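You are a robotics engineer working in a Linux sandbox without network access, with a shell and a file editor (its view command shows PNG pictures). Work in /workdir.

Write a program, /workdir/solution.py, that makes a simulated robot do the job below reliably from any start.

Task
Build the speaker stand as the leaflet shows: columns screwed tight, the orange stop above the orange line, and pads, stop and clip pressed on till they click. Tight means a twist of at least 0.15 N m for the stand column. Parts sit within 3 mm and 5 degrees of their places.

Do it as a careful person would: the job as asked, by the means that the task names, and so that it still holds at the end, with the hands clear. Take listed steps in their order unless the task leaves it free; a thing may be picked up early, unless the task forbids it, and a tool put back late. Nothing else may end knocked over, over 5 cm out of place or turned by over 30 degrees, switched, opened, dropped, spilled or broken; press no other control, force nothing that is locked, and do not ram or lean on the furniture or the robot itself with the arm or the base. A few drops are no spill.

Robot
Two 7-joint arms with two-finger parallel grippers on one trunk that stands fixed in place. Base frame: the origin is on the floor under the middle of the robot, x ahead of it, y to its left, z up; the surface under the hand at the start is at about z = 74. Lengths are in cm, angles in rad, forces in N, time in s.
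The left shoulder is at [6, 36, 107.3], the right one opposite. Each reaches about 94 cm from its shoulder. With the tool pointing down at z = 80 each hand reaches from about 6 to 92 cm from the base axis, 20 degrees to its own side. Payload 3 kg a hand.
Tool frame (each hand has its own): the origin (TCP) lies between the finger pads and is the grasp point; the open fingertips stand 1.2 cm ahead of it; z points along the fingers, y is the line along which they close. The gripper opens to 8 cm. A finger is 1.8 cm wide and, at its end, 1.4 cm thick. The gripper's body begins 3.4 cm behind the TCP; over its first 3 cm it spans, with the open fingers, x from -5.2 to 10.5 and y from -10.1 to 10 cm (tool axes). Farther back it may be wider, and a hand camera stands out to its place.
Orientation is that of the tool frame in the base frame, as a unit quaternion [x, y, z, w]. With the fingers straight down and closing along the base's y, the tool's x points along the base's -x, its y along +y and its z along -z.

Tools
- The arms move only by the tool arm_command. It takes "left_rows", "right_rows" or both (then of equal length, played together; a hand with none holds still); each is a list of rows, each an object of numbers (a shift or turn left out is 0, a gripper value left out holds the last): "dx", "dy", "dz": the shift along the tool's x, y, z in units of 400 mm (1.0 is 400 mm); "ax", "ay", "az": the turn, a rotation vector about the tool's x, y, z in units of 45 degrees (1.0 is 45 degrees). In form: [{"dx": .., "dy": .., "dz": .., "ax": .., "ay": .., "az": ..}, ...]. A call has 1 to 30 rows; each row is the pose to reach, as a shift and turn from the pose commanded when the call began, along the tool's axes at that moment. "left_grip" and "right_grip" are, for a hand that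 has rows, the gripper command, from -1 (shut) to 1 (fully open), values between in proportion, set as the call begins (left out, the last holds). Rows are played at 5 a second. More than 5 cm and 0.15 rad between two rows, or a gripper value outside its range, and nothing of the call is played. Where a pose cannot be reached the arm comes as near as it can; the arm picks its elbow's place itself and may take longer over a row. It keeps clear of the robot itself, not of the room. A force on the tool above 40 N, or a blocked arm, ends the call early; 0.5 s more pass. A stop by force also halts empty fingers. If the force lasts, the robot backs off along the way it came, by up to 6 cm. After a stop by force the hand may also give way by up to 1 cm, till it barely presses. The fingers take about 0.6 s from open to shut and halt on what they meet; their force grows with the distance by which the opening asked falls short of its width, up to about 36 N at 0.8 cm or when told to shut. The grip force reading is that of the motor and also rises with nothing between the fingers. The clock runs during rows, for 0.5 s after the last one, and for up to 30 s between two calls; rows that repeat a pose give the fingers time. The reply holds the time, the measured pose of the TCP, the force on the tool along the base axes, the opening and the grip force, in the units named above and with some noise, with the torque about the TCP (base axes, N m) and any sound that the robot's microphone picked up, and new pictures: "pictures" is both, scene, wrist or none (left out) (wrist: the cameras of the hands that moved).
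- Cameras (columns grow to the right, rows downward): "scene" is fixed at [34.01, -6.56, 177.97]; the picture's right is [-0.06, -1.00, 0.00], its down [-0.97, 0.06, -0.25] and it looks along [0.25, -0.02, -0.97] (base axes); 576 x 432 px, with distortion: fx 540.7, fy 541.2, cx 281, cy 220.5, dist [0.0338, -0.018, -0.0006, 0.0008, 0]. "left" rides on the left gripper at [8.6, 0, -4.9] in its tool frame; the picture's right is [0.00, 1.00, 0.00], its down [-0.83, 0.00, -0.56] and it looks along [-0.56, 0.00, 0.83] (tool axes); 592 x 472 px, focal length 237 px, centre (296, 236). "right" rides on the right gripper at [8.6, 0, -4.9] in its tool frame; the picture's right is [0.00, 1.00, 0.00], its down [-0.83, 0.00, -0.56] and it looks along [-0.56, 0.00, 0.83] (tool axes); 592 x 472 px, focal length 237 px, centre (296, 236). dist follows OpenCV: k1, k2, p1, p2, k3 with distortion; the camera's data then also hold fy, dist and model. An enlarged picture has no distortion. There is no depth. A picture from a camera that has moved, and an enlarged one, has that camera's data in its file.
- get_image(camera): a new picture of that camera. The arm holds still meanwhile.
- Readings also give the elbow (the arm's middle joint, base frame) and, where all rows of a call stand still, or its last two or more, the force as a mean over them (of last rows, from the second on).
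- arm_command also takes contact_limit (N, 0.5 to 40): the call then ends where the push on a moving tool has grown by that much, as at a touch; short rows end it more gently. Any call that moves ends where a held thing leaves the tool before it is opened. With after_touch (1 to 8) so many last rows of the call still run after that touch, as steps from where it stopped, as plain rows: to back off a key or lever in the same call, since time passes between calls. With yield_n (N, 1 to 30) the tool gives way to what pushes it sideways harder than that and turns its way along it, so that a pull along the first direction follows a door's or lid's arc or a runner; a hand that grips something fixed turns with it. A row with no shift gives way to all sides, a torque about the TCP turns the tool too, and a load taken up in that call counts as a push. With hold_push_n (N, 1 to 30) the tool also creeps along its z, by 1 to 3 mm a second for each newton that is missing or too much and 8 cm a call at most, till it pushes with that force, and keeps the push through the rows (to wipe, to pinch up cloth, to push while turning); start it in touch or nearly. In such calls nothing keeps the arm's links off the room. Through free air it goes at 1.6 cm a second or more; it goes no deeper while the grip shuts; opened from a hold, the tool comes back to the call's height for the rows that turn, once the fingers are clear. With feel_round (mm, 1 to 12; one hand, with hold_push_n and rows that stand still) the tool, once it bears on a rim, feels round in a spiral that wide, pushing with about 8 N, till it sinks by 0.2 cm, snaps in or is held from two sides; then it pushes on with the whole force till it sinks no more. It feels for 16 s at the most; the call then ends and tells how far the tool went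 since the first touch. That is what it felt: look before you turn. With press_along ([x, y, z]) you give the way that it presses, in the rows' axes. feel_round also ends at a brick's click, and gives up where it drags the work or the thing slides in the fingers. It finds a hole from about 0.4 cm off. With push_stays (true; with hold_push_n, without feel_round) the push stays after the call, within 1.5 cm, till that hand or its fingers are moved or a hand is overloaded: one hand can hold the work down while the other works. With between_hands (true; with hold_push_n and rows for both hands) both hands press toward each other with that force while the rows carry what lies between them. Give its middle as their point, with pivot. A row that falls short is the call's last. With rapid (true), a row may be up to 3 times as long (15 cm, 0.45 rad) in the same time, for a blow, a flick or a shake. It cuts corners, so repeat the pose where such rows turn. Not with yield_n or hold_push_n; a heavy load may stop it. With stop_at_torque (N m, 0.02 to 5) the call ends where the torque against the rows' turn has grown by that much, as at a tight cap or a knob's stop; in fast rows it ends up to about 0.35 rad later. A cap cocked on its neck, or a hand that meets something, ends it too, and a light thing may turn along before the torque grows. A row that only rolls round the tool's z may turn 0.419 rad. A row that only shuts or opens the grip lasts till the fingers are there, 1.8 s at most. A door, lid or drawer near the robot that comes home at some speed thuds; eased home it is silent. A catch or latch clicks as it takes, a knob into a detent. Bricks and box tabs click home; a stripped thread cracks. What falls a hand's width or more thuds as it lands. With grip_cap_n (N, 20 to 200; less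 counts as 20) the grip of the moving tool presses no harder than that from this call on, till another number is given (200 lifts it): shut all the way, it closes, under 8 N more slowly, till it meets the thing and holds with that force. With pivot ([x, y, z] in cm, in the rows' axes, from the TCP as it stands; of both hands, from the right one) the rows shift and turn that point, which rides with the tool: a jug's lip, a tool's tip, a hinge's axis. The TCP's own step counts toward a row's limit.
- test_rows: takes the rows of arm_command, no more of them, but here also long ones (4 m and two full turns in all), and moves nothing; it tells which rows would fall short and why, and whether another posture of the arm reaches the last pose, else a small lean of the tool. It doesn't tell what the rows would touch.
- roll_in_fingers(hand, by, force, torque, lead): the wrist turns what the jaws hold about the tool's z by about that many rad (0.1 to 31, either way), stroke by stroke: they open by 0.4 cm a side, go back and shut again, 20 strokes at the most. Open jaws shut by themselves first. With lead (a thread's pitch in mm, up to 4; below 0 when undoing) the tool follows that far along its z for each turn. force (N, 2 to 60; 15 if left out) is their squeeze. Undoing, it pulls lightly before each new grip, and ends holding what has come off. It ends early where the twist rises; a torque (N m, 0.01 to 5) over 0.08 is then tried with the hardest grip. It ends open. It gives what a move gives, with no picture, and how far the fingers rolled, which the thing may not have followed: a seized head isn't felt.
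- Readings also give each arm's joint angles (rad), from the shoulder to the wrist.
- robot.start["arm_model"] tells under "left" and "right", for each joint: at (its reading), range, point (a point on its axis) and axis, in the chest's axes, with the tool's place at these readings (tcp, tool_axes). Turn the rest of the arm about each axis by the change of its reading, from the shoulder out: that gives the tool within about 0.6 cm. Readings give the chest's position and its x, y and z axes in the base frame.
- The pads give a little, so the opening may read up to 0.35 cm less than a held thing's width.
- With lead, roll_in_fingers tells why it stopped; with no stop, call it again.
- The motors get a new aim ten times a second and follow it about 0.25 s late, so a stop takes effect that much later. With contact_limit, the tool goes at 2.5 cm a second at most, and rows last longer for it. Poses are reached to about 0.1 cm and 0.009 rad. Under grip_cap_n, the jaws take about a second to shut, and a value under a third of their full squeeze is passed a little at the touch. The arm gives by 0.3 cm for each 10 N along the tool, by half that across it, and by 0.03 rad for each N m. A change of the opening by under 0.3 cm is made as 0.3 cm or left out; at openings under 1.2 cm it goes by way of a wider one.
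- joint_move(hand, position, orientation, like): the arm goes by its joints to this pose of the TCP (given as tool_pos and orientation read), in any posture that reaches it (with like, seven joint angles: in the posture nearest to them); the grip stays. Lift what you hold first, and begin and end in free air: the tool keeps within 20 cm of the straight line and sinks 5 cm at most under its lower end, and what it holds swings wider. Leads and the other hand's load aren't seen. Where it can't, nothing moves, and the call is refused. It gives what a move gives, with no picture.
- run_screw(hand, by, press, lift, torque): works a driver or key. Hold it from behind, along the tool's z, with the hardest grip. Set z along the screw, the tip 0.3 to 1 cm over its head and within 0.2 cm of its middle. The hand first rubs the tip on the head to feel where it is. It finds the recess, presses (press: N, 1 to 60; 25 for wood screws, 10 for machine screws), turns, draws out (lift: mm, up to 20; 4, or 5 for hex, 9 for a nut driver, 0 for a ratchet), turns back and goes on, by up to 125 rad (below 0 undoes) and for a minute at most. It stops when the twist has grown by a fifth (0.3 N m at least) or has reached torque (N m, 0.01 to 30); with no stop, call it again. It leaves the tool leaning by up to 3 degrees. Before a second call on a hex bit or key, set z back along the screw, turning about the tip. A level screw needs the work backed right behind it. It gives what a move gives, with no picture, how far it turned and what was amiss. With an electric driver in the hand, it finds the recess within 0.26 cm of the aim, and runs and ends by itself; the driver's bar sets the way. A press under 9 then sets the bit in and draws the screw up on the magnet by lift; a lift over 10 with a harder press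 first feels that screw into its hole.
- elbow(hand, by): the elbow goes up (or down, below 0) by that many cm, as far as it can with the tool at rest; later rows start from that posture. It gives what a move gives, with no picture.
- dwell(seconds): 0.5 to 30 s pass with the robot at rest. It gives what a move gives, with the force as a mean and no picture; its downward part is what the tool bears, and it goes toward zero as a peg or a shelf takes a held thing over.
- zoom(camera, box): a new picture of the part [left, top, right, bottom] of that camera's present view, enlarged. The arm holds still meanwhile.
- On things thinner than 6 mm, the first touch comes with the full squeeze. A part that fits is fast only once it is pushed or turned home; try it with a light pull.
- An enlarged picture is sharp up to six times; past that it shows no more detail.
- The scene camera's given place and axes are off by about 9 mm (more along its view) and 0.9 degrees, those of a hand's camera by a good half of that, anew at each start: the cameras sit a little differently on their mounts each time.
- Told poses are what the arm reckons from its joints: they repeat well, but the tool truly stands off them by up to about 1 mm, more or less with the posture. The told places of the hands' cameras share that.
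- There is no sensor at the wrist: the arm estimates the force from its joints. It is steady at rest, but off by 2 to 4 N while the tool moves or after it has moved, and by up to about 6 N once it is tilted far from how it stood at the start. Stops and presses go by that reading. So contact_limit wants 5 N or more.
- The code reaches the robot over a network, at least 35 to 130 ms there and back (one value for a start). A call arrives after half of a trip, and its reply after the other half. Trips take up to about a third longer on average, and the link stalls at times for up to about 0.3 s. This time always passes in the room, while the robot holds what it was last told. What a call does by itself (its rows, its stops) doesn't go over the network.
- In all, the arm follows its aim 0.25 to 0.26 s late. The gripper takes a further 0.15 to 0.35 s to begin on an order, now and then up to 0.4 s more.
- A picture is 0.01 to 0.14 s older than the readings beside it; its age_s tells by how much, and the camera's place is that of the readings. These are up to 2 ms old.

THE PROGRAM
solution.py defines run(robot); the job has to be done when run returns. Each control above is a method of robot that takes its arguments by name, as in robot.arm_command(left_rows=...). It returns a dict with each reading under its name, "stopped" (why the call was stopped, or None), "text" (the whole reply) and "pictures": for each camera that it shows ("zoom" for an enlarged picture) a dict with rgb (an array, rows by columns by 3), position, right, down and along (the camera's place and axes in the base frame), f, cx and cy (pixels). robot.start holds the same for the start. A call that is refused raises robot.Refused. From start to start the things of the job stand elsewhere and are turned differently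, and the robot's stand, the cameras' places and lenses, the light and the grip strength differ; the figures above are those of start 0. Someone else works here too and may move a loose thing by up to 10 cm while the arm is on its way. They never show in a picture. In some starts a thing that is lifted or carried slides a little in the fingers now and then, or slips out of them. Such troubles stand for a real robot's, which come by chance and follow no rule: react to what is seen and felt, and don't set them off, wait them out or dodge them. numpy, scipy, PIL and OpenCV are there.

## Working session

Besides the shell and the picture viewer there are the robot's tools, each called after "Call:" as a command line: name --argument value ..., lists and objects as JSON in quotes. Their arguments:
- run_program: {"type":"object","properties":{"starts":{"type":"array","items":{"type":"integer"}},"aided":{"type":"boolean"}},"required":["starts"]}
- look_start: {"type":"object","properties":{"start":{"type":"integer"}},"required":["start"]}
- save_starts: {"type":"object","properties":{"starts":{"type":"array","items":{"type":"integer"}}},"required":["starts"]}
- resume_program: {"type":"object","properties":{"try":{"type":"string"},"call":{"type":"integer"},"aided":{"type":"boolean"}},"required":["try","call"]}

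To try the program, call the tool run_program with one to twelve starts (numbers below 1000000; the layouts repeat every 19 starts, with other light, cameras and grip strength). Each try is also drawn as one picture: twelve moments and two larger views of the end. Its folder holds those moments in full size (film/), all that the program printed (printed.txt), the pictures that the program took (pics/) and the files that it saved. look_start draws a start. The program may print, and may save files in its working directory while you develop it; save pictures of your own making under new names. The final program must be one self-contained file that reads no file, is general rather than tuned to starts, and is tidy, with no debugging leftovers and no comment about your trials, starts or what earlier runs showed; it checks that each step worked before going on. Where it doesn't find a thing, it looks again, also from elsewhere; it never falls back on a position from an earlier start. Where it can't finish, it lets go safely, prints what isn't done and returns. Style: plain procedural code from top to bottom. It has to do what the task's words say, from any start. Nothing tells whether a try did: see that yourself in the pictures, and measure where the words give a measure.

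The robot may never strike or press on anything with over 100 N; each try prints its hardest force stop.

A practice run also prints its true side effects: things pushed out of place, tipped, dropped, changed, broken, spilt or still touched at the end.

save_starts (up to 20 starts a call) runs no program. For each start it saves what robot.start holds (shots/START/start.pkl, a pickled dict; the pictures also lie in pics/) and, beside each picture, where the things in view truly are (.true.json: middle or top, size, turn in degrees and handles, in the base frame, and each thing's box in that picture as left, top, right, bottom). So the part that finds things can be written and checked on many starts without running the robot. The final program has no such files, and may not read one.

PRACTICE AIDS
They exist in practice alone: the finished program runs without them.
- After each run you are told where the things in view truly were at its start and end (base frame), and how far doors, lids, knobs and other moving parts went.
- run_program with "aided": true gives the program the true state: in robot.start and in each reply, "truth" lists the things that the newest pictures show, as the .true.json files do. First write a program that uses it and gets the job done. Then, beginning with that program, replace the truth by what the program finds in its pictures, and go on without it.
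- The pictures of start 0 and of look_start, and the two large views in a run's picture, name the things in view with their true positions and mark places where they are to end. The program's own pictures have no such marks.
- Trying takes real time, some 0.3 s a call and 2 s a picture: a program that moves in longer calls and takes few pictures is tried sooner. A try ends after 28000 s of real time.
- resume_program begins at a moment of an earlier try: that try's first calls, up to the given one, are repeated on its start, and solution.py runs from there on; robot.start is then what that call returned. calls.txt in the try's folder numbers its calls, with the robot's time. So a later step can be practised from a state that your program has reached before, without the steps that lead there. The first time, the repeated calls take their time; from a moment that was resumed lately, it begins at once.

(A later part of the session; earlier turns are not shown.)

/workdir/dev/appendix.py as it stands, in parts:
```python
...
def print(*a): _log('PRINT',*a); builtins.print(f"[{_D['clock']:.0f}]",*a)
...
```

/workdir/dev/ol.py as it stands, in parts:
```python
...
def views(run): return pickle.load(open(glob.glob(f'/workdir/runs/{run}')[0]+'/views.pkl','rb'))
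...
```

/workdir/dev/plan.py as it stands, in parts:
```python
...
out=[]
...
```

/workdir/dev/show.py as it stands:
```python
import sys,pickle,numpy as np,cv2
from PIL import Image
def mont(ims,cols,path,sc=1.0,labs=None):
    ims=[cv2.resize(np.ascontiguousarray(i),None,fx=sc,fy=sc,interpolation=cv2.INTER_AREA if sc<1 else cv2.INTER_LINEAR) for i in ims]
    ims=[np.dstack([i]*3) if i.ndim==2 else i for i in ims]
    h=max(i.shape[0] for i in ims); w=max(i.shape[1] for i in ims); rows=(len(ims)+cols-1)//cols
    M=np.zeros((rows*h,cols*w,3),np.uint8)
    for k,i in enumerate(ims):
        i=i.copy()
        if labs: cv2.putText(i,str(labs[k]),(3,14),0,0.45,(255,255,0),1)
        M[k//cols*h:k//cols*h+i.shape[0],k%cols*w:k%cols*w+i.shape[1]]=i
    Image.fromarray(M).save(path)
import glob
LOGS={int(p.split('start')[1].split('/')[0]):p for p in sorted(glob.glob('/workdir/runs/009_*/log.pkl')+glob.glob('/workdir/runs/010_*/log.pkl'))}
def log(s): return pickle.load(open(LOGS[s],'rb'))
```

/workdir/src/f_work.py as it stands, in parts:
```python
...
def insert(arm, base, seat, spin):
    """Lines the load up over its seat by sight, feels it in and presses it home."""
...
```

Call:
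run_program --starts '[14,8,0,1,3,17]' --aided true

```text
start 14: the program ran to its end; ended at 1240 s after 597 calls; force stops 1, the hardest at 215 N; side effects: none; picture: runs/015_start14/film.png
truly, at the start (base frame, cm): stand base plate middle [53.7, -5.9, 75.1], turned -85.0 degrees; top frame middle [50.2, -36.2, 76.5], turned 85.0 degrees; damper ring middle [53.9, 29.9, 75.1], turned -96.0 degrees; damper ring middle [53.3, 24.0, 75.1], turned -96.0 degrees; damper ring middle [52.6, 18.0, 75.1], turned -96.0 degrees; damper ring middle [51.9, 12.0, 75.1], turned -96.0 degrees; stand column middle [63.4, 28.9, 79.6], turned -96.0 degrees; cork pad middle [45.0, 30.9, 75.1], turned -96.0 degrees; stand column middle [62.7, 22.9, 79.6], turned -96.0 degrees; cork pad middle [44.3, 25.0, 75.1], turned -96.0 degrees; stand column middle [62.0, 17.0, 79.6], turned -96.0 degrees; cork pad middle [43.6, 19.0, 75.1], turned -96.0 degrees; stand column middle [61.4, 11.0, 79.6], turned -96.0 degrees; cork pad middle [43.0, 13.0, 75.1], turned -96.0 degrees; front stop middle [64.2, -27.8, 75.7], turned -86.0 degrees; cable clip middle [65.0, -38.8, 75.8], turned -86.0 degrees
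truly, at the end (base frame, cm): stand base plate middle [53.4, -6.0, 75.1], turned -83.0 degrees; top frame middle [53.4, -6.1, 84.5], turned -83.0 degrees; damper ring middle [57.3, 1.2, 83.1], turned -151.0 degrees; damper ring middle [58.9, -12.1, 83.1], turned -158.0 degrees; damper ring middle [49.5, -13.3, 83.1], turned -113.0 degrees; damper ring middle [47.8, 0.0, 83.1], turned -109.0 degrees; stand column middle [49.4, -13.3, 79.7], turned -129.0 degrees; cork pad middle [44.3, -0.4, 85.1], turned 151.0 degrees; stand column middle [57.3, 1.3, 79.7], turned -104.0 degrees; cork pad middle [62.5, -11.8, 85.1], turned 136.0 degrees; stand column middle [47.8, 0.1, 79.7], turned -147.0 degrees; cork pad middle [60.8, 1.6, 85.1], turned -59.0 degrees; stand column middle [59.0, -12.1, 79.7], turned -119.0 degrees; cork pad middle [46.0, -13.8, 85.1], turned -149.0 degrees; front stop middle [44.6, -7.2, 85.7], turned -83.0 degrees; cable clip middle [61.5, -5.0, 76.8], turned -82.0 degrees
[1229] The speaker stand is built.

start 8: the program ran to its end; ended at 1814 s after 800 calls; force stops 1, the hardest at 40 N; side effects: none; picture: runs/015_start8/film.png
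truly, at the start (base frame, cm): stand base plate middle [67.0, -17.2, 75.1], turned -110.0 degrees; top frame middle [64.5, -46.0, 76.5], turned 177.0 degrees; damper ring middle [67.8, 18.9, 75.1], turned -90.0 degrees; damper ring middle [67.8, 12.9, 75.1], turned -90.0 degrees; damper ring middle [67.9, 6.9, 75.1], turned -90.0 degrees; damper ring middle [67.9, 0.9, 75.1], turned -90.0 degrees; stand column middle [77.3, 19.0, 79.6], turned -90.0 degrees; cork pad middle [58.8, 18.9, 75.1], turned -90.0 degrees; stand column middle [77.3, 13.0, 79.6], turned -90.0 degrees; cork pad middle [58.8, 12.9, 75.1], turned -90.0 degrees; stand column middle [77.4, 7.0, 79.6], turned -90.0 degrees; cork pad middle [58.9, 6.9, 75.1], turned -90.0 degrees; stand column middle [77.4, 1.0, 79.6], turned -90.0 degrees; cork pad middle [58.9, 0.9, 75.1], turned -90.0 degrees; front stop middle [80.4, -39.4, 75.7], turned -91.0 degrees; cable clip middle [79.5, -52.3, 75.2], turned 110.0 degrees
truly, at the end (base frame, cm): stand base plate middle [66.9, -17.2, 75.1], turned -110.0 degrees; top frame middle [67.0, -17.1, 84.5], turned -110.0 degrees; damper ring middle [60.0, -21.9, 83.1], turned -134.0 degrees; damper ring middle [64.8, -9.2, 83.1], turned -111.0 degrees; damper ring middle [69.1, -25.1, 83.1], turned -110.0 degrees; damper ring middle [73.8, -12.5, 83.1], turned -145.0 degrees; stand column middle [73.7, -12.5, 79.7], turned -60.0 degrees; cork pad middle [56.8, -20.6, 85.1], turned -140.0 degrees; stand column middle [60.1, -21.8, 79.7], turned -89.0 degrees; cork pad middle [72.4, -26.3, 85.1], turned 159.0 degrees; stand column middle [64.7, -9.2, 79.7], turned -91.0 degrees; cork pad middle [77.1, -13.6, 85.1], turned -65.0 degrees; stand column middle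 [69.1, -25.1, 79.7], turned -74.0 degrees; cork pad middle [61.5, -8.0, 85.1], turned -35.0 degrees; front stop middle [58.6, -14.1, 85.7], turned -110.0 degrees; cable clip middle [74.6, -20.0, 76.8], turned -110.0 degrees
[606] Trying again: the clip does not go into its seat.
[1802] The speaker stand is built.

start 0: the program ran to its end; ended at 1705 s after 790 calls; force stops 1, the hardest at 103 N; side effects: none; picture: runs/015_start0/film.png
truly, at the start (base frame, cm): stand base plate middle [70.7, -11.6, 75.1], turned 70.0 degrees; top frame middle [66.0, -39.5, 76.5], turned -90.0 degrees; damper ring middle [67.1, 25.5, 75.1], turned -87.0 degrees; damper ring middle [67.4, 19.5, 75.1], turned -87.0 degrees; damper ring middle [67.7, 13.5, 75.1], turned -87.0 degrees; damper ring middle [68.0, 7.5, 75.1], turned -87.0 degrees; stand column middle [76.6, 25.9, 79.6], turned -87.0 degrees; cork pad middle [58.2, 25.1, 75.1], turned -87.0 degrees; stand column middle [76.9, 19.9, 79.6], turned -87.0 degrees; cork pad middle [58.4, 19.1, 75.1], turned -87.0 degrees; stand column middle [77.2, 13.9, 79.6], turned -87.0 degrees; cork pad middle [58.7, 13.1, 75.1], turned -87.0 degrees; stand column middle [77.5, 8.0, 79.6], turned -87.0 degrees; cork pad middle [59.0, 7.1, 75.1], turned -87.0 degrees; front stop middle [80.7, -34.5, 75.7], turned -90.0 degrees; cable clip middle [76.2, -50.6, 75.2], turned 80.0 degrees
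truly, at the end (base frame, cm): stand base plate middle [71.2, -11.2, 75.1], turned 71.0 degrees; top frame middle [71.3, -11.2, 84.5], turned 71.0 degrees; damper ring middle [68.8, -3.3, 83.1], turned -113.0 degrees; damper ring middle [64.4, -16.0, 83.1], turned -104.0 degrees; damper ring middle [78.0, -6.4, 83.1], turned -162.0 degrees; damper ring middle [73.5, -19.1, 83.1], turned -101.0 degrees; stand column middle [77.9, -6.4, 79.7], turned -62.0 degrees; cork pad middle [81.3, -7.5, 85.1], turned 133.0 degrees; stand column middle [64.4, -16.0, 79.7], turned -76.0 degrees; cork pad middle [65.6, -2.1, 85.1], turned -105.0 degrees; stand column middle [68.9, -3.2, 79.7], turned -92.0 degrees; cork pad middle [76.9, -20.3, 85.1], turned 163.0 degrees; stand column middle [73.5, -19.1, 79.7], turned -63.0 degrees; cork pad middle [61.2, -14.8, 85.1], turned -121.0 degrees; front stop middle [79.7, -14.1, 85.7], turned -109.0 degrees; cable clip middle [63.4, -8.5, 76.8], turned 71.0 degrees
[1171] Trying again: the frame slipped out of the fingers.
[1318] Trying again: the right hand did not get to its place.
[1508] Trying again: there is no room for this grip on the pad.
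[1516] Trying again: there is no room for this grip on the pad.
[1562] Trying again: the pad is not where it was.
[1692] The speaker stand is built.

start 1: the program ran to its end; ended at 1463 s after 690 calls; force stops 3, the hardest at 358 N; side effects: none; picture: runs/015_start1/film.png
truly, at the start (base frame, cm): stand base plate middle [45.4, -22.9, 75.1], turned 88.0 degrees; top frame middle [49.2, -49.8, 76.5], turned -83.0 degrees; damper ring middle [53.1, 15.8, 75.1], turned -86.0 degrees; damper ring middle [53.5, 9.8, 75.1], turned -86.0 degrees; damper ring middle [54.0, 3.8, 75.1], turned -86.0 degrees; damper ring middle [54.5, -2.1, 75.1], turned -86.0 degrees; stand column middle [62.5, 16.5, 79.6], turned -86.0 degrees; cork pad middle [44.1, 15.1, 75.1], turned -86.0 degrees; stand column middle [63.0, 10.6, 79.6], turned -86.0 degrees; cork pad middle [44.5, 9.1, 75.1], turned -86.0 degrees; stand column middle [63.5, 4.6, 79.6], turned -86.0 degrees; cork pad middle [45.0, 3.1, 75.1], turned -86.0 degrees; stand column middle [63.9, -1.4, 79.6], turned -86.0 degrees; cork pad middle [45.5, -2.8, 75.1], turned -86.0 degrees; front stop middle [63.2, -43.0, 75.7], turned -83.0 degrees; cable clip middle [63.5, -49.1, 75.2], turned 89.0 degrees
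truly, at the end (base frame, cm): stand base plate middle [45.6, -23.0, 75.1], turned 89.0 degrees; top frame middle [45.6, -23.0, 84.5], turned 88.0 degrees; damper ring middle [50.2, -29.9, 83.1], turned -71.0 degrees; damper ring middle [40.6, -29.7, 83.1], turned -61.0 degrees; damper ring middle [50.6, -16.4, 83.1], turned -63.0 degrees; damper ring middle [41.0, -16.2, 83.1], turned -71.0 degrees; stand column middle [40.9, -16.2, 79.7], turned -160.0 degrees; cork pad middle [53.7, -30.0, 85.1], turned -147.0 degrees; stand column middle [50.5, -16.4, 79.7], turned -98.0 degrees; cork pad middle [37.1, -29.5, 85.1], turned -132.0 degrees; stand column middle [40.6, -29.7, 79.7], turned -132.0 degrees; cork pad middle [37.5, -16.1, 85.1], turned -148.0 degrees; stand column middle [50.2, -29.9, 79.7], turned -105.0 degrees; cork pad middle [54.1, -16.5, 85.1], turned -103.0 degrees; front stop middle [54.5, -23.3, 85.7], turned -91.0 degrees; cable clip middle [37.4, -22.8, 76.8], turned 89.0 degrees
[1207] Trying again: the left hand did not get to its place.
[1296] Trying again: there is no room for this grip on the pad.
[1306] Trying again: there is no room for this grip on the pad.
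[1316] Trying again: there is no room for this grip on the pad.
[1325] Trying again: there is no room for this grip on the pad.
[1335] Trying again: there is no room for this grip on the pad.
[1451] The speaker stand is built.

start 3: the program ran to its end; ended at 1417 s after 629 calls; force stops 0; side effects: none; picture: runs/015_start3/film.png
truly, at the start (base frame, cm): stand base plate middle [62.9, -2.1, 75.1], turned 67.0 degrees; top frame middle [59.4, -31.3, 76.4], turned 142.0 degrees; damper ring middle [65.3, 35.4, 75.1], turned -90.0 degrees; damper ring middle [65.3, 29.4, 75.1], turned -90.0 degrees; damper ring middle [65.2, 23.4, 75.1], turned -90.0 degrees; damper ring middle [65.2, 17.4, 75.1], turned -90.0 degrees; stand column middle [74.8, 35.4, 79.6], turned -90.0 degrees; cork pad middle [56.3, 35.5, 75.1], turned -90.0 degrees; stand column middle [74.8, 29.4, 79.6], turned -90.0 degrees; cork pad middle [56.3, 29.5, 75.1], turned -90.0 degrees; stand column middle [74.7, 23.4, 79.6], turned -90.0 degrees; cork pad middle [56.2, 23.5, 75.1], turned -90.0 degrees; stand column middle [74.7, 17.4, 79.6], turned -90.0 degrees; cork pad middle [56.2, 17.5, 75.1], turned -90.0 degrees; front stop middle [76.2, -24.2, 75.7], turned -90.0 degrees; cable clip middle [75.1, -35.9, 75.2], turned 47.0 degrees
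truly, at the end (base frame, cm): stand base plate middle [62.8, -2.1, 75.1], turned 68.0 degrees; top frame middle [62.9, -2.1, 84.5], turned 68.0 degrees; damper ring middle [64.7, -10.2, 83.1], turned -116.0 degrees; damper ring middle [69.9, 2.3, 83.1], turned -68.0 degrees; damper ring middle [55.8, -6.6, 83.1], turned -98.0 degrees; damper ring middle [61.0, 6.0, 83.1], turned -81.0 degrees; stand column middle [64.7, -10.2, 79.7], turned -110.0 degrees; cork pad middle [73.1, 1.0, 85.1], turned -36.0 degrees; stand column middle [69.8, 2.3, 79.7], turned -94.0 degrees; cork pad middle [57.8, 7.3, 85.1], turned -38.0 degrees; stand column middle [55.8, -6.5, 79.7], turned -94.0 degrees; cork pad middle [52.6, -5.2, 85.1], turned -157.0 degrees; stand column middle [60.9, 5.9, 79.7], turned -95.0 degrees; cork pad middle [68.0, -11.5, 85.1], turned -52.0 degrees; front stop middle [71.1, -5.5, 85.7], turned -112.0 degrees; cable clip middle [55.2, 1.0, 76.8], turned -113.0 degrees
[922] Trying again: the ring is not where it was.
[1405] The speaker stand is built.

start 17: the program ran to its end; ended at 1365 s after 654 calls; force stops 0; side effects: none; picture: runs/015_start17/film.png
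truly, at the start (base frame, cm): stand base plate middle [48.7, -2.0, 75.1], turned -118.0 degrees; top frame middle [49.9, -31.2, 76.5], turned -109.0 degrees; damper ring middle [54.7, 34.1, 75.1], turned -89.0 degrees; damper ring middle [54.8, 28.1, 75.1], turned -89.0 degrees; damper ring middle [54.9, 22.1, 75.1], turned -89.0 degrees; damper ring middle [55.0, 16.1, 75.1], turned -89.0 degrees; stand column middle [64.2, 34.3, 79.6], turned -89.0 degrees; cork pad middle [45.7, 34.0, 75.1], turned -89.0 degrees; stand column middle [64.3, 28.3, 79.6], turned -89.0 degrees; cork pad middle [45.8, 28.0, 75.1], turned -89.0 degrees; stand column middle [64.4, 22.3, 79.6], turned -89.0 degrees; cork pad middle [45.9, 22.0, 75.1], turned -89.0 degrees; stand column middle [64.5, 16.3, 79.6], turned -89.0 degrees; cork pad middle [46.0, 16.0, 75.1], turned -89.0 degrees; front stop middle [65.7, -24.5, 75.7], turned -90.0 degrees; cable clip middle [64.9, -40.2, 75.2], turned -151.0 degrees
truly, at the end (base frame, cm): stand base plate middle [48.8, -2.2, 75.1], turned -118.0 degrees; top frame middle [48.9, -2.2, 84.5], turned -118.0 degrees; damper ring middle [47.8, 6.0, 83.1], turned -119.0 degrees; damper ring middle [41.4, -5.8, 83.1], turned -151.0 degrees; damper ring middle [56.3, 1.4, 83.1], turned -71.0 degrees; damper ring middle [49.8, -10.4, 83.1], turned -72.0 degrees; stand column middle [49.8, -10.4, 79.7], turned -124.0 degrees; cork pad middle [38.3, -4.2, 85.1], turned -133.0 degrees; stand column middle [56.2, 1.4, 79.7], turned -95.0 degrees; cork pad middle [59.4, -0.2, 85.1], turned -42.0 degrees; stand column middle [41.4, -5.9, 79.7], turned -102.0 degrees; cork pad middle [53.0, -12.1, 85.1], turned -28.0 degrees; stand column middle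 [47.8, 6.0, 79.7], turned -102.0 degrees; cork pad middle [44.8, 7.7, 85.1], turned -12.0 degrees; front stop middle [41.0, 2.0, 85.7], turned -118.0 degrees; cable clip middle [56.0, -6.1, 76.8], turned 62.0 degrees
[250] Trying again: the column slipped out of the fingers.
[911] Trying again: the ring is not where it was.
[1118] Trying again: the right hand did not get to its place.
[1352] The speaker stand is built.
```

```bash
cd /workdir; for s in 14 0 1 8; do echo "== $s"; grep -n -i -E "exceed|too high|overload|force on the tool (was|rose|went)|blocked|stopped" runs/015_start$s/out.txt | cut -c1-260 | head; done; cat runs/015_start*/out.txt | grep -o "\[['\"].*" | sed 's/[0-9.-]\+/N/g' | sort | uniq -c | sort -rn | cut -c1-260 | head -40
```

```text
== 14
140: 320.1 #139       . r 0 {'by': 31, 'force': 15, 'torque': 0.22, 'lead': 1.25} [59.06, -12.34, 82.28] yaw -45 tilt 0.01 F [1.0, 0.3, -1.0] o 3.74 ['fingers rolled: 5.428', 'strokes: 4', 'stopped: the twist at the wrist rose to the torque asked for']
193: 478.4 #183       . l 0 {'by': 31, 'force': 15, 'torque': 0.22, 'lead': 1.25} [49.43, -13.12, 82.12] yaw -117 tilt 0.01 F [0.8, 0.7, 1.3] o 3.65 ['fingers rolled: 6.37', 'strokes: 5', 'stopped: the twist at the wrist rose to the torque asked for']
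243: 620.0 #224       . l 0 {'by': 31, 'force': 15, 'torque': 0.22, 'lead': 1.25} [57.77, 1.22, 82.19] yaw 171 tilt 0.01 F [0.0, 1.0, -0.1] o 3.65 ['fingers rolled: 5.445', 'strokes: 4', 'stopped: the twist at the wrist rose to the torque asked for']
291: 767.9 #263       . l 0 {'by': 31, 'force': 15, 'torque': 0.22, 'lead': 1.25} [48.16, 0.3, 82.17] yaw -116 tilt 0.01 F [0.0, 1.2, -0.3] o 3.65 ['fingers rolled: 6.353', 'strokes: 5', 'stopped: the twist at the wrist rose to the torque asked for']
== 0
185: 457.5 #180       . r 0 {'by': 31, 'force': 15, 'torque': 0.22, 'lead': 1.25} [72.82, -19.63, 82.13] yaw -58 tilt 0.01 F [-2.8, -1.3, 0.4] o 3.72 ['fingers rolled: 5.445', 'strokes: 4', 'stopped: the twist at the wrist rose to the torque asked for']
241: 626.8 #227       . r 0 {'by': 31, 'force': 15, 'torque': 0.22, 'lead': 1.25} [77.56, -6.87, 82.19] yaw 62 tilt 0.00 F [-3.5, -3.4, -1.0] o 3.64 ['fingers rolled: 6.353', 'strokes: 5', 'stopped: the twist at the wrist rose to the torque asked for']
297: 796.8 #274       . r 0 {'by': 31, 'force': 15, 'torque': 0.22, 'lead': 1.25} [63.74, -16.17, 82.05] yaw 90 tilt 0.01 F [-1.0, -2.3, -0.4] o 3.75 ['fingers rolled: 6.789', 'strokes: 5', 'stopped: the twist at the wrist rose to the torque asked for']
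349: 952.8 #317       . l 0 {'by': 31, 'force': 15, 'torque': 0.22, 'lead': 1.25} [68.45, -3.58, 82.16] yaw -79 tilt 0.01 F [-1.3, -1.3, -0.5] o 3.75 ['fingers rolled: 6.353', 'strokes: 5', 'stopped: the twist at the wrist rose to the torque asked for']
== 1
169: 414.7 #166       . r 0 {'by': 31, 'force': 15, 'torque': 0.22, 'lead': 1.25} [49.94, -30.01, 82.14] yaw -65 tilt -0.01 F [-0.2, -0.3, 0.0] o 3.65 ['fingers rolled: 6.318', 'strokes: 4', 'stopped: the twist at the wrist rose to the torque asked for']
215: 564.9 #203       . r 0 {'by': 31, 'force': 15, 'torque': 0.22, 'lead': 1.25} [40.26, -29.61, 82.1] yaw 101 tilt 0.00 F [0.9, 2.3, -0.6] o 3.74 ['fingers rolled: 6.789', 'strokes: 5', 'stopped: the twist at the wrist rose to the torque asked for']
264: 705.8 #243       . r 0 {'by': 31, 'force': 15, 'torque': 0.22, 'lead': 1.25} [50.4, -16.46, 82.02] yaw -48 tilt 0.00 F [-0.6, 1.1, -0.2] o 3.65 ['fingers rolled: 5.445', 'strokes: 4', 'stopped: the twist at the wrist rose to the torque asked for']
316: 859.6 #286       . l 0 {'by': 31, 'force': 15, 'torque': 0.22, 'lead': 1.25} [40.74, -15.99, 82.51] yaw -68 tilt 0.00 F [0.6, 0.2, -2.0] o 3.63 ['fingers rolled: 6.789', 'strokes: 5', 'stopped: the twist at the wrist rose to the torque asked for']
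== 8
351: 833.6 #331       . r 0 {'by': 31, 'force': 15, 'torque': 0.22, 'lead': 1.25} [69.11, -25.24, 82.02] yaw -65 tilt 0.02 F [-1.1, 1.3, -0.4] o 3.74 ['stops so far: 1, the hardest at 40 N', 'fingers rolled: 5.637', 'strokes: 4', 'stopped: the twist at the wri
405: 998.6 #376       . r 0 {'by': 31, 'force': 15, 'torque': 0.22, 'lead': 1.25} [73.75, -12.56, 82.06] yaw 62 tilt 0.01 F [0.4, 0.0, -0.3] o 3.64 ['stops so far: 1, the hardest at 40 N', 'fingers rolled: 6.353', 'strokes: 5', 'stopped: the twist at the wrist
468:1166.4 #430       . r 0 {'by': 31, 'force': 15, 'torque': 0.22, 'lead': 1.25} [60.09, -21.86, 82.15] yaw 33 tilt 0.01 F [-0.5, 0.8, -0.1] o 3.64 ['stops so far: 1, the hardest at 40 N', 'fingers rolled: 6.353', 'strokes: 5', 'stopped: the twist at the wris
520:1318.9 #473       . l 0 {'by': 31, 'force': 15, 'torque': 0.22, 'lead': 1.25} [64.74, -9.04, 81.93] yaw -82 tilt 0.01 F [0.9, 2.5, -0.2] o 3.74 ['stops so far: 1, the hardest at 40 N', 'fingers rolled: 6.528', 'strokes: 5', 'stopped: the twist at the wrist
    502 ['stops so far: N, the hardest at N N']
     89 ['the force on the tool changed by as much as was asked']
     24 ['stops so far: N, the hardest at N N', 'the force on the tool changed by as much as was asked']
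     20 ['fingers rolled: N', 'strokes: N']
     20 ['fingers rolled: N', 'strokes: N', 'stopped: the twist at the wrist rose to the torque asked for']
     15 ['the right tool went since the first touch: [N, N, N]', 'heard: snap', 'it sank and bears again, or is held from two sides']
     14 ['the left tool went since the first touch: [N, N, N]', 'it sank and bears again, or is held from two sides']
      9 ['the right tool went since the first touch: [N, N, N]', 'it sank and bears again, or is held from two sides']
      8 ['the right tool went since the first touch: [N, N, N]', 'heard: snap', 'stops so far: N, the hardest at N N', 'it sank and bears again, or is held from two sides']
      8 ['the left tool went since the first touch: [N, N, N]', 'heard: snap', 'it sank and bears again, or is held from two sides']
      7 ['right hand out of reach, approached as far as the arm can: row N (row N: the arm would meet the other arm; short by N cm and N rad)']
      5 ['the right tool went since the first touch: [N, N, N]']
      5 ['stops so far: N, the hardest at N N', 'the force on the tool passed its limit at N N (the readings are from after the stop)']
      4 ['the left tool went since the first touch: [N, N, N]', 'heard: snap', 'stops so far: N, the hardest at N N', 'it sank and bears again, or is held from two sides']
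      4 ['stops so far: N, the hardest at N N', 'fingers rolled: N', 'strokes: N']
      4 ['stops so far: N, the hardest at N N', 'fingers rolled: N', 'strokes: N', 'stopped: the twist at the wrist rose to the torque asked for']
      4 ['left hand out of reach, approached as far as the arm can: row N (row N: the arm would meet the other arm; short by N cm and N rad)']
      2 ['the right tool went since the first touch: [N, N, N]', 'stops so far: N, the hardest at N N', 'it sank and bears again, or is held from two sides']
      2 ['the left tool went since the first touch: [N, N, N]', 'stops so far: N, the hardest at N N', 'it sank and bears again, or is held from two sides']
      2 ['left hand out of reach, approached as far as the arm can: row N (row N: the arm would meet the other arm; short by N cm and N rad)', 'stops so far: N, the hardest at N N']
      1 ['the right tool went since the first touch: [N, N, N]', 'the held thing left the tool']
      1 ['the right tool went since the first touch: [N, N, N]', 'stops so far: N, the hardest at N N']
      1 ['the right tool went since the first touch: [N, N, N]', 'stops so far: N, the hardest at N N', 'the force on the tool passed its limit at N N (the readings are from after the stop)']
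      1 ['the left tool went since the first touch: [N, N, N]']
      1 ['the held thing left the tool']
      1 ['heard: snap']
```

```bash
cd /workdir && cat > dev/ctx.sh <<'E'
#!/bin/bash
# ctx.sh RUN PATTERN BEFORE AFTER
sed -e "s/'stops so far[^']*',\? \?//; s/ \[\]$//; s/{'grip_cap_n': \([0-9]*\), '[a-z]*_grip': \(-\?[0-9]*\.[0-9]\{1,2\}\)[0-9]*}/grip \2/; s/the force on the tool changed by as much as was asked/TOUCH/; s/'contact_limit'/cl/; s/the \(right\|left\) tool went since the first touch/went/; s/it sank and bears again, or is held from two sides/SANK/; s/ hand out of reach, approached as far as the arm can//; s/(the readings are from after the stop)//; s/'hold_push_n'/push/; s/       \././" /workdir/runs/$1/out.txt | grep -E -B$3 -A$4 -- "$2" | cut -c1-${5:-210}
E
chmod +x dev/ctx.sh; for s in 14 0 1; do echo "== $s"; dev/ctx.sh 015_start$s 'passed its limit' 9 4; done
```

```text
== 14
1146.5 #532. l 16  [44.96, 0.27, 89.79] yaw -175 tilt 0.00 F [1.5, 1.2, 0.0] o 2.85 
1146.5 #533    see frame v153 share 0.78 moved [-0.02, -0.09, -0.03] err [0.03, 0.0, -0.01] dyaw -0.1 tilt 0.2/0
1146.5 #533   plan hold the frame down 2.3
1148.0 #534. r 2  [40.01, -49.97, 104.51] yaw 0 tilt -0.00 F [1.9, 0.0, -1.6] o 4.0 
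1153.2 #535. r 23  [56.56, -12.06, 104.41] yaw 150 tilt -0.25 F [1.1, 0.0, 0.4] o 4.0 
1155.0 #536. r 6  [56.57, -12.14, 88.69] yaw 150 tilt -0.25 F [-0.7, -2.6, -0.9] o 4.0 
1156.2 #537. r 1 grip -1.0 [56.6, -12.11, 88.67] yaw 150 tilt -0.25 F [-0.3, -2.5, -0.4] o 0.0 
1156.9 #538. r 1  [56.62, -12.1, 86.98] yaw 150 tilt -0.25 F [1.6, -1.6, 0.1] o 0.0 
1159.7 #539. r 12 {cl: 6} [56.57, -12.1, 85.81] yaw 150 tilt -0.25 F [3.3, -1.4, 0.8] o 0.0 ['TOUCH']
1161.7 #540. r 12 {push: 14, 'push_stays': True} [56.61, -12.06, 85.81] yaw 150 tilt -0.24 F [1.8, -1.0, 4.5] o 0.99 ['the force on the tool passed its limit at 215 N ']
1162.5 #541. l 1  [44.88, 0.11, 87.65] yaw -175 tilt -0.00 F [2.0, 0.3, 1.6] o 2.82
1162.5 #542    held pad v154 shares [0.75, 0.2, 0.76, 0.16] moved [-0.04, -0.03, -0.08] offset [-0.12, -0.02, 1.46] err [-0.05, 0.01, -0.01] tilt 0.5/1
1162.5 #543    see frame v155 share 0.79 moved [-0.18, -0.05, 0.05] err [0.05, 0.05, 0.04] dyaw -0.0 tilt 0.2/0
1163.7 #544. l 1  [44.42, -0.22, 87.65] yaw -173 tilt -0.02 F [0.9, 0.6, 0.6] o 2.82
== 0
1662.0 #761. l 12 {cl: 6} [70.99, -4.14, 85.9] yaw -90 tilt -0.50 F [1.6, -0.3, 0.5] o 0.0 ['TOUCH']
1665.0 #762. l 12 {push: 14, 'push_stays': True} [71.0, -4.13, 85.89] yaw -90 tilt -0.50 F [-0.5, 0.9, 13.6] o 0.0 
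1666.0 #763. r 1  [79.63, -14.41, 88.67] yaw 71 tilt -0.27 F [0.1, -3.9, -2.2] o 1.32 
1666.0 #764    held stop v201 shares [0.94, 0.91, 0.93, 0.48] moved [-0.0, -0.01, 0.01] offset [0.42, -0.01, 2.53] err [0.02, 0.04, -0.08] dyaw 0.0 tilt 0.1/0
1666.0 #765    see frame v202 share 0.77 moved [-0.07, -0.03, -0.02] err [0.01, -0.16, -0.03] dyaw 0.3 tilt 0.2/0
1667.4 #766. r 2  [79.55, -14.44, 88.1] yaw 70 tilt -0.27 F [-0.6, -4.0, -0.8] o 1.32 
1668.2 #767. r 1  [79.46, -14.53, 88.06] yaw 70 tilt -0.27 F [-1.6, -2.4, -1.8] o 1.32 
1669.0 #768. r 1  [79.53, -14.54, 87.96] yaw 70 tilt -0.28 F [-1.5, -2.8, -2.5] o 1.32 
1670.5 #769. r 7 {cl: 6} [79.53, -14.53, 87.75] yaw 70 tilt -0.28 F [-1.0, -3.1, -3.0] o 1.32 ['TOUCH']
1671.4 #770. r 5 {push: 29, 'feel_round': 4} [79.6, -14.48, 87.77] yaw 70 tilt -0.28 F [-0.8, -3.2, -3.4] o 1.37 ['the force on the tool passed its limit at 103 N ']
1671.4 #771    held stop v203 shares [0.9, 0.53, 0.9, 0.32] moved [-0.06, -0.05, -0.26] offset [0.36, -0.05, 2.27] err [0.05, 0.01, -0.01] dyaw -0.1 tilt 2.4/3
1671.4 #772    see frame v204 share 0.75 moved [-0.04, -0.05, 0.03] err [-0.03, -0.11, -0.0] dyaw -0.3 tilt 0.3/0
1671.4 #772    seat stop [0.08, -0.13, 1.08] tilt 2.6 
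1672.5 #773. r 1  [79.59, -14.53, 88.95] yaw 70 tilt -0.28 F [-0.6, -2.6, -3.8] o 1.37
== 1
1194.0 #514. l 4  [44.87, 3.18, 89.66] yaw -135 tilt -0.00 F [0.5, -0.4, -1.5] o 2.92 
1196.2 #515. l 8  [53.79, -16.65, 89.81] yaw 178 tilt -0.02 F [0.3, 1.5, -1.6] o 2.92 
1196.2 #516    see frame v147 share 0.62 moved [-0.02, 0.01, -0.0] err [-0.11, 0.06, 0.01] dyaw -0.5 tilt 0.3/0
1196.2 #516   plan hold the frame down 1.5
1198.8 #517. r 7  [42.43, -29.37, 99.97] yaw 30 tilt -0.25 F [0.3, 0.7, -0.4] o 4.01 
1200.2 #518. r 4  [42.61, -29.3, 88.72] yaw 30 tilt -0.26 F [2.6, 2.3, 0.4] o 4.01 
1201.4 #519. r 1 grip -1.0 [42.58, -29.32, 88.81] yaw 30 tilt -0.26 F [1.9, 2.5, -0.3] o 0.0 
1202.4 #520. r 1  [42.53, -29.32, 86.87] yaw 30 tilt -0.24 F [-0.1, 2.8, 0.7] o 0.0 
1205.0 #521. r 11 {cl: 6} [42.58, -29.4, 85.81] yaw 30 tilt -0.25 F [0.3, 0.9, 1.5] o 0.0 ['TOUCH']
1206.1 #522. r 12 {push: 14, 'push_stays': True} [42.8, -29.42, 85.8] yaw 30 tilt -0.24 F [-2.0, 1.3, 10.7] o 0.08 ['the force on the tool passed its limit at 63 N ']
1207.1 #523. l 1  [53.82, -16.87, 88.56] yaw 178 tilt -0.02 F [0.7, -0.5, -2.1] o 2.92 ['the force on the tool passed its limit at 358 N ']
1207.1 #523 PRINT Trying again: the left hand did not get to its place.
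1208.1 #524. l 2  [53.78, -16.86, 91.11] yaw 178 tilt -0.02 F [0.3, -0.8, -2.4] o 2.92
1209.7 #525. r 5  [42.77, -29.43, 91.81] yaw 30 tilt -0.24 F [0.9, 2.4, -0.8] o 0.0
1212.0 #526. l 8  [44.91, 3.17, 91.0] yaw -135 tilt -0.03 F [2.0, -0.4, -1.6] o 2.92
--
1253.6 #551. l 4  [45.44, -2.84, 89.61] yaw -120 tilt -0.00 F [1.6, 1.4, -0.9] o 2.88
1255.6 #552. l 6  [53.95, -16.7, 89.62] yaw -137 tilt -0.01 F [-0.6, -0.2, -0.7] o 2.88
1255.6 #553    see frame v153 share 0.60 moved [0.22, 0.11, 0.04] err [-0.19, 0.17, 0.05] dyaw -0.3 tilt 0.3/0
1255.6 #553   plan hold the frame down 1.1
1258.3 #554. r 8  [42.79, -29.16, 99.97] yaw 45 tilt -0.25 F [0.1, 1.3, 0.6] o 0.0
1259.7 #555. r 4  [42.79, -29.34, 88.83] yaw 45 tilt -0.25 F [-1.2, 1.0, 0.7] o 0.0
1260.5 #556. r 1 grip -1.0 [42.77, -29.23, 88.78] yaw 45 tilt -0.25 F [-0.5, 1.7, 0.3] o 0.0
1261.4 #557. r 1  [42.77, -29.3, 87.02] yaw 45 tilt -0.25 F [1.0, 2.4, -0.1] o 0.0
1264.1 #558. r 11 {cl: 6} [42.74, -29.16, 85.81] yaw 45 tilt -0.25 F [1.1, 1.2, 0.7] o 0.0 ['TOUCH']
1265.2 #559. r 12 {push: 14, 'push_stays': True} [42.87, -29.24, 85.79] yaw 45 tilt -0.25 F [-1.2, 2.0, 6.7] o 0.0 ['the force on the tool passed its limit at 48 N ']
1266.1 #560. l 1  [54.21, -16.52, 87.63] yaw -137 tilt -0.01 F [0.5, 0.0, 0.1] o 2.88
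1266.1 #561    held pad v154 shares [0.79, 0.78, 0.79, 0.26] moved [0.02, 0.02, -0.02] offset [-0.12, -0.09, 1.53] err [-0.17, -0.04, -0.09] tilt 0.1/1
1266.1 #562    see frame v155 share 0.63 moved [0.02, -0.01, -0.03] err [-0.17, 0.16, 0.02] dyaw -0.3 tilt 0.2/0
1267.7 #563. l 2  [54.17, -16.49, 87.03] yaw -137 tilt -0.02 F [0.4, -0.1, -0.6] o 2.88
```

```bash
cd /workdir && for s in 14 0 1 8 3 17; do echo "== $s"; dev/ctx.sh 015_start$s "push_stays|DONE frame|seat frame" 0 0 170 | grep -v '^--'; done; dev/ctx.sh 015_start8 'passed its limit' 3 3
```

```text
== 14
 945.8 #406    seat frame [-0.03, -0.0, 0.0] tilt 0.1 
 963.0 #409    seat frame [0.0, 0.07, -0.14] tilt 1.0 
 966.7 #413    seat frame [0.01, -0.0, 0.08] tilt 0.1 
 966.7 #413 DONE frame
1002.5 #434. l 12 {push: 14, 'push_stays': True} [50.66, 0.39, 85.85] yaw -30 tilt -0.25 F [-3.6, 2.5, 14.0] o 0.0 
1055.3 #470. r 12 {push: 14, 'push_stays': True} [51.75, -12.5, 85.85] yaw 45 tilt -0.25 F [-0.5, -2.3, 12.5] o 0.0 
1108.2 #505. l 12 {push: 14, 'push_stays': True} [55.57, 0.83, 85.82] yaw -135 tilt -0.25 F [-1.0, 0.8, 13.6] o 0.0 
1161.7 #540. r 12 {push: 14, 'push_stays': True} [56.61, -12.06, 85.81] yaw 150 tilt -0.24 F [1.8, -1.0, 4.5] o 0.99 ['the force on the tool passed its limit at 215 N ']
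1217.0 #580. l 12 {push: 14, 'push_stays': True} [55.11, 0.91, 85.91] yaw -105 tilt -0.50 F [-1.6, -1.0, 13.1] o 0.0
== 0
1161.7 #463    seat frame [-0.02, 0.01, 0.0] tilt 0.1 
1180.5 #471    seat frame [0.54, -0.46, -0.02] tilt 0.3 OFF
1208.5 #492    seat frame [-0.0, 0.01, -0.0] tilt 0.2 
1225.7 #495    seat frame [0.01, 0.12, -0.02] tilt 0.1 
1230.4 #499    seat frame [-0.05, 0.04, 0.03] tilt 0.0 
1230.4 #499 DONE frame
1268.0 #520. l 12 {push: 14, 'push_stays': True} [70.81, -4.13, 85.92] yaw -75 tilt -0.51 F [-2.9, -1.6, 13.4] o 0.0 
1384.6 #587. r 12 {push: 14, 'push_stays': True} [66.5, -16.66, 85.89] yaw 45 tilt -0.51 F [-5.7, -2.0, 12.9] o 0.0 
1421.0 #612. r 12 {push: 14, 'push_stays': True} [66.43, -16.62, 85.91] yaw 45 tilt -0.51 F [-3.4, -3.4, 11.3] o 0.0 
1475.8 #646. l 12 {push: 14, 'push_stays': True} [73.51, -4.87, 85.88] yaw -90 tilt -0.50 F [-3.3, -1.6, 14.0] o 0.0 
1607.3 #726. r 12 {push: 14, 'push_stays': True} [71.37, -18.24, 85.8] yaw 120 tilt -0.25 F [-5.2, -1.5, 15.1] o 0.0 
1665.0 #762. l 12 {push: 14, 'push_stays': True} [71.0, -4.13, 85.89] yaw -90 tilt -0.50 F [-0.5, 0.9, 13.6] o 0.0 
== 1
1045.2 #425    seat frame [0.01, -0.03, 0.03] tilt 0.1 
1062.4 #428    seat frame [0.03, 0.05, 0.02] tilt 0.1 
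1066.2 #432    seat frame [0.05, 0.01, 0.04] tilt 0.1 
1066.2 #432 DONE frame
1105.0 #453. l 12 {push: 14, 'push_stays': True} [42.61, -16.17, 85.86] yaw -60 tilt -0.50 F [-1.6, 1.8, 12.8] o 0.0 
1160.8 #487. l 12 {push: 14, 'push_stays': True} [47.85, -16.67, 85.74] yaw -150 tilt -0.24 F [-2.8, 3.4, 13.7] o 0.0 
1206.1 #522. r 12 {push: 14, 'push_stays': True} [42.8, -29.42, 85.8] yaw 30 tilt -0.24 F [-2.0, 1.3, 10.7] o 0.08 ['the force on the tool passed its limit at 63 N ']
1265.2 #559. r 12 {push: 14, 'push_stays': True} [42.87, -29.24, 85.79] yaw 45 tilt -0.25 F [-1.2, 2.0, 6.7] o 0.0 ['the force on the tool passed its limit at 48 N ']
1379.7 #637. r 12 {push: 14, 'push_stays': True} [47.76, -29.48, 85.81] yaw 135 tilt -0.25 F [-3.9, -0.3, 14.9] o 0.0
1434.2 #673. l 12 {push: 14, 'push_stays': True} [42.89, -16.35, 85.85] yaw -75 tilt -0.51 F [-2.4, 4.5, 13.6] o 0.0
== 8
1513.5 #612    seat frame [0.09, -0.04, 0.03] tilt 0.4 
1523.2 #615    seat frame [-0.02, 0.01, 0.06] tilt 0.1 
1526.4 #619    seat frame [0.06, 0.02, 0.08] tilt 0.2 
1526.4 #619 DONE frame
1563.4 #640. l 12 {push: 14, 'push_stays': True} [67.11, -10.07, 85.9] yaw -90 tilt -0.50 F [-2.7, 1.8, 14.5] o 0.0
1620.4 #675. l 12 {push: 14, 'push_stays': True} [66.91, -10.1, 85.91] yaw -60 tilt -0.51 F [0.4, 2.6, 15.3] o 0.0
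1675.7 #710. l 12 {push: 14, 'push_stays': True} [69.48, -11.15, 85.87] yaw -90 tilt -0.50 F [-1.9, 3.1, 14.0] o 0.0
1725.9 #745. r 12 {push: 14, 'push_stays': True} [67.19, -23.98, 85.77] yaw 119 tilt -0.25 F [-1.6, 2.8, 14.2] o 0.0
1786.0 #782. l 12 {push: 14, 'push_stays': True} [69.4, -11.05, 85.9] yaw -120 tilt -0.50 F [-0.7, 3.1, 14.2] o 0.0
== 3
1121.4 #444    seat frame [0.0, -0.08, 1.01] tilt 0.2 
1124.4 #447    seat frame [0.03, -0.01, 0.14] tilt 0.3 
1127.9 #451    seat frame [0.04, -0.07, 0.07] tilt 0.2 
1127.9 #451 DONE frame
1163.8 #472. l 12 {push: 14, 'push_stays': True} [63.05, 4.88, 85.79] yaw -60 tilt -0.26 F [-6.0, 3.0, 13.3] o 0.0 
1220.3 #507. r 12 {push: 14, 'push_stays': True} [57.82, -7.14, 85.91] yaw 45 tilt -0.50 F [-0.7, 1.4, 14.4] o 0.0 
1280.2 #542. l 12 {push: 14, 'push_stays': True} [67.8, 2.77, 85.75] yaw -90 tilt -0.25 F [-3.9, 4.0, 13.8] o 0.0 
1333.3 #577. r 12 {push: 14, 'push_stays': True} [62.52, -8.99, 85.83] yaw 120 tilt -0.25 F [-2.5, 1.8, 12.6] o 0.0 
1388.5 #612. l 12 {push: 14, 'push_stays': True} [62.82, 5.12, 85.87] yaw -90 tilt -0.50 F [-4.6, 2.8, 13.0] o 0.0 
== 17
1018.4 #434    seat frame [-0.04, -0.05, 0.06] tilt 0.0 
1035.5 #437    seat frame [-0.11, 0.06, -0.03] tilt 0.2 
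1039.0 #441    seat frame [0.01, -0.02, -0.0] tilt 0.0 
1039.0 #441 DONE frame
1072.4 #461. l 12 {push: 14, 'push_stays': True} [49.78, 4.57, 85.85] yaw -60 tilt -0.25 F [-2.6, 1.0, 14.1] o 0.0 
1182.9 #530. r 12 {push: 14, 'push_stays': True} [43.25, -6.78, 85.9] yaw 45 tilt -0.50 F [-4.3, -4.0, 13.9] o 0.0 
1235.2 #564. l 12 {push: 14, 'push_stays': True} [51.69, 3.38, 85.82] yaw -105 tilt -0.24 F [-4.3, 0.2, 14.0] o 0.0 
1287.8 #599. r 12 {push: 14, 'push_stays': True} [47.91, -9.24, 85.81] yaw 120 tilt -0.25 F [-1.8, -2.9, 11.7] o 0.0 
1339.5 #636. l 12 {push: 14, 'push_stays': True} [54.39, 2.16, 85.94] yaw -150 tilt -0.50 F [-2.2, -2.0, 14.1] o 0.0 
 679.0 #280. r 1  [74.43, -19.89, 78.57] yaw -21 tilt -0.25 F [-0.6, 0.0, -0.6] o 2.58 
 680.5 #281. r 1  [74.31, -19.87, 78.55] yaw -21 tilt -0.25 F [1.0, -0.2, 0.5] o 2.58 
 682.0 #282. r 8 {cl: 6} [74.33, -19.77, 78.43] yaw -21 tilt -0.25 F [-2.1, -0.1, 2.4] o 2.58 ['TOUCH']
 687.2 #283. r 5 {push: 29, 'feel_round': 4} [74.02, -19.63, 77.94] yaw -21 tilt -0.25 F [-0.1, -1.3, 1.1] o 2.62 ['went: [-0.34, 0.13, -0.45]', 'the force on the tool passed its limit at 40 N ']
 687.2 #284    held clip v64 shares [0.5, 0.5, 0.43, 0.38] moved [-0.03, 0.0, 0.04] offset [0.12, -0.03, 2.14] err [0.42, -0.21, -0.07] dyaw 1.3 tilt 1.1/27
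 687.2 #285    see plate v65 share 0.91 moved [-0.01, 0.02, 0.01] err [0.04, -0.01, 0.04] dyaw -0.5 tilt 0.2/0
 687.2 #285    seat clip [-0.05, -0.37, 0.42] tilt 0.9 OFF
```

```bash
cd /workdir && grep -n -B3 -A3 -E '"?54[0]\b' runs/015_start14/calls.txt | cut -c1-300 | head -20; ls runs/015_start14/pics | sed -n '150,165p'; python3 - <<'E'
import sys; sys.path.insert(0,'/workdir/dev')
from ol import *
for run,ids in (('015_start14',(153,155)),('015_start1',(147,153,155)),('015_start0',(202,204))):
    V=views(run)
    for i in ids:
        print(run,i,V[i]['clock'],[(t['name'].split()[-1],t['centre'],t['yaw'],t['tilt']) for t in V[i]['truth'] if t['centre'][2]>76 or 'plate' in t['name']])
E
```

```text
537-537 1156.2 s arm_command
538-538 1156.9 s arm_command
539-539 1159.7 s arm_command
540:540 1161.7 s arm_command
541-541 1162.5 s arm_command
542-542 1162.6 s zoom
543-543 1162.7 s zoom
258_zoom.png
259_zoom.json
259_zoom.png
262_zoom.json
262_zoom.png
264_zoom.json
264_zoom.png
269_zoom.json
269_zoom.png
272_zoom.json
272_zoom.png
274_zoom.json
274_zoom.png
275_zoom.json
275_zoom.png
279_zoom.json
015_start14 153 1146.5 [('plate', [53.6, -5.9, 75.1], -85.0, 0), ('frame', [53.6, -5.9, 84.5], -85.0, 0), ('ring', [57.8, 1.2, 83.1], -121.0, 0), ('ring', [59.0, -12.2, 83.1], -164.0, 0), ('ring', [49.4, -13.1, 83.1], -180.0, 0), ('ring', [48.2, 0.4, 83.1], -106.0, 0), ('column', [49.4, -13.0, 79.7], -150.0, 0), ('pad', [45.0, 0.3, 89.0], 149.0, 0), ('column', [57.8, 1.3, 79.7], -103.0, 0), ('pad', [62.4, -12.0, 85.1], 133.0, 0), ('column', [48.2, 0.4, 79.7], -149.0, 0), ('pad', [61.3, 1.5, 85.1], -62.0, 0), ('column', [58.9, -12.2, 79.7], -121.0, 0), ('pad', [45.9, -13.4, 85.1], -151.0, 0), ('clip', [61.7, -5.2, 76.8], -85.0, 0)]
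015_start14 155 1162.5 [('plate', [53.4, -6.0, 75.1], -83.0, 0), ('frame', [53.4, -6.0, 84.5], -83.0, 0), ('ring', [57.3, 1.3, 83.1], -151.0, 0), ('ring', [58.9, -12.1, 83.1], -158.0, 0), ('ring', [49.5, -13.3, 83.1], -113.0, 0), ('ring', [47.8, 0.0, 83.1], -108.0, 0), ('column', [49.4, -13.3, 79.7], -129.0, 0), ('pad', [44.8, 0.1, 86.9], 149.0, 1), ('column', [57.3, 1.3, 79.7], -104.0, 0), ('pad', [62.4, -11.7, 85.1], 135.0, 0), ('column', [47.8, 0.1, 79.7], -147.0, 0), ('pad', [60.8, 1.7, 85.1], -60.0, 0), ('column', [59.0, -12.1, 79.7], -119.0, 0), ('pad', [46.0, -13.7, 85.1], -149.0, 0), ('clip', [61.5, -5.0, 76.8], -83.0, 0)]
015_start1 147 1196.2 [('plate', [45.3, -23.0, 75.1], 88.0, 0), ('frame', [45.3, -23.1, 84.5], 88.0, 0), ('ring', [49.9, -29.9, 83.1], -87.0, 0), ('ring', [40.3, -29.7, 83.1], -56.0, 0), ('ring', [50.4, -16.5, 83.1], -58.0, 0), ('ring', [40.8, -16.1, 83.1], -72.0, 0), ('column', [40.7, -16.1, 79.7], -161.0, 0), ('pad', [53.4, -30.1, 85.1], -147.0, 0), ('column', [50.3, -16.5, 79.7], -96.0, 0), ('pad', [36.8, -29.6, 85.1], -132.0, 0), ('column', [40.2, -29.6, 79.7], -132.0, 0), ('pad', [53.9, -16.7, 89.0], -132.0, 1), ('column', [49.8, -30.0, 79.7], -111.0, 0), ('clip', [37.1, -22.8, 76.8], 89.0, 0)]
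015_start1 153 1255.6 [('plate', [45.5, -23.0, 75.1], 88.0, 0), ('frame', [45.6, -23.1, 84.5], 88.0, 0), ('ring', [50.1, -29.9, 83.1], -71.0, 0), ('ring', [40.5, -29.6, 83.1], -61.0, 0), ('ring', [50.5, -16.4, 83.1], -63.0, 0), ('ring', [41.0, -16.2, 83.1], -71.0, 0), ('column', [40.9, -16.2, 79.7], -160.0, 0), ('pad', [53.6, -30.1, 85.1], -147.0, 0), ('column', [50.5, -16.4, 79.7], -99.0, 0), ('pad', [37.0, -29.5, 85.1], -132.0, 0), ('column', [40.6, -29.7, 79.7], -132.0, 0), ('column', [50.2, -29.9, 79.7], -105.0, 0), ('pad', [54.0, -16.7, 88.9], -103.0, 1), ('clip', [37.3, -22.8, 76.8], 89.0, 0)]
015_start1 155 1266.1 [('plate', [45.5, -23.0, 75.1], 88.0, 0), ('frame', [45.6, -23.1, 84.5], 88.0, 0), ('ring', [50.1, -29.9, 83.1], -71.0, 0), ('ring', [40.6, -29.6, 83.1], -61.0, 0), ('ring', [50.5, -16.4, 83.1], -63.0, 0), ('ring', [41.0, -16.2, 83.1], -71.0, 0), ('column', [40.9, -16.2, 79.7], -160.0, 0), ('pad', [53.7, -30.1, 85.1], -147.0, 0), ('column', [50.5, -16.4, 79.7], -99.0, 0), ('pad', [37.1, -29.6, 85.1], -132.0, 0), ('column', [40.6, -29.7, 79.7], -132.0, 0), ('column', [50.2, -29.9, 79.7], -105.0, 0), ('pad', [54.2, -16.5, 86.9], -103.0, 1), ('clip', [37.3, -22.8, 76.8], 89.0, 0)]
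015_start0 202 1666.0 [('plate', [71.2, -11.2, 75.1], 71.0, 0), ('frame', [71.2, -11.1, 84.5], 70.0, 0), ('ring', [68.9, -3.2, 83.1], -110.0, 0), ('ring', [64.5, -15.9, 83.1], -110.0, 0), ('ring', [78.0, -6.4, 83.1], -162.0, 0), ('ring', [73.6, -19.1, 83.1], -167.0, 0), ('column', [78.0, -6.3, 79.7], -62.0, 0), ('pad', [81.3, -7.6, 85.1], 133.0, 0), ('column', [64.5, -16.0, 79.7], -76.0, 0), ('pad', [65.7, -2.0, 85.1], -105.0, 0), ('column', [68.9, -3.2, 79.7], -92.0, 0), ('pad', [76.8, -20.3, 85.1], 163.0, 0), ('column', [73.5, -19.1, 79.7], -68.0, 0), ('pad', [61.1, -14.7, 85.1], -122.0, 0), ('stop', [79.7, -14.2, 87.5], -109.0, 0), ('clip', [63.5, -8.5, 76.8], 71.0, 0)]
015_start0 204 1671.4 [('plate', [71.2, -11.2, 75.1], 71.0, 0), ('frame', [71.2, -11.2, 84.5], 71.0, 0), ('ring', [68.8, -3.3, 83.1], -113.0, 0), ('ring', [64.4, -16.0, 83.1], -104.0, 0), ('ring', [77.9, -6.4, 83.1], -163.0, 0), ('ring', [73.6, -19.1, 83.1], -101.0, 0), ('column', [77.9, -6.4, 79.7], -62.0, 0), ('pad', [81.2, -7.6, 85.1], 133.0, 0), ('column', [64.4, -16.0, 79.7], -76.0, 0), ('pad', [65.6, -2.1, 85.1], -105.0, 0), ('column', [68.9, -3.2, 79.7], -92.0, 0), ('pad', [76.8, -20.3, 85.1], 163.0, 0), ('column', [73.5, -19.1, 79.7], -63.0, 0), ('pad', [61.1, -14.8, 85.1], -122.0, 0), ('stop', [79.7, -14.2, 86.8], -109.0, 3), ('clip', [63.4, -8.5, 76.8], 71.0, 0)]
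```

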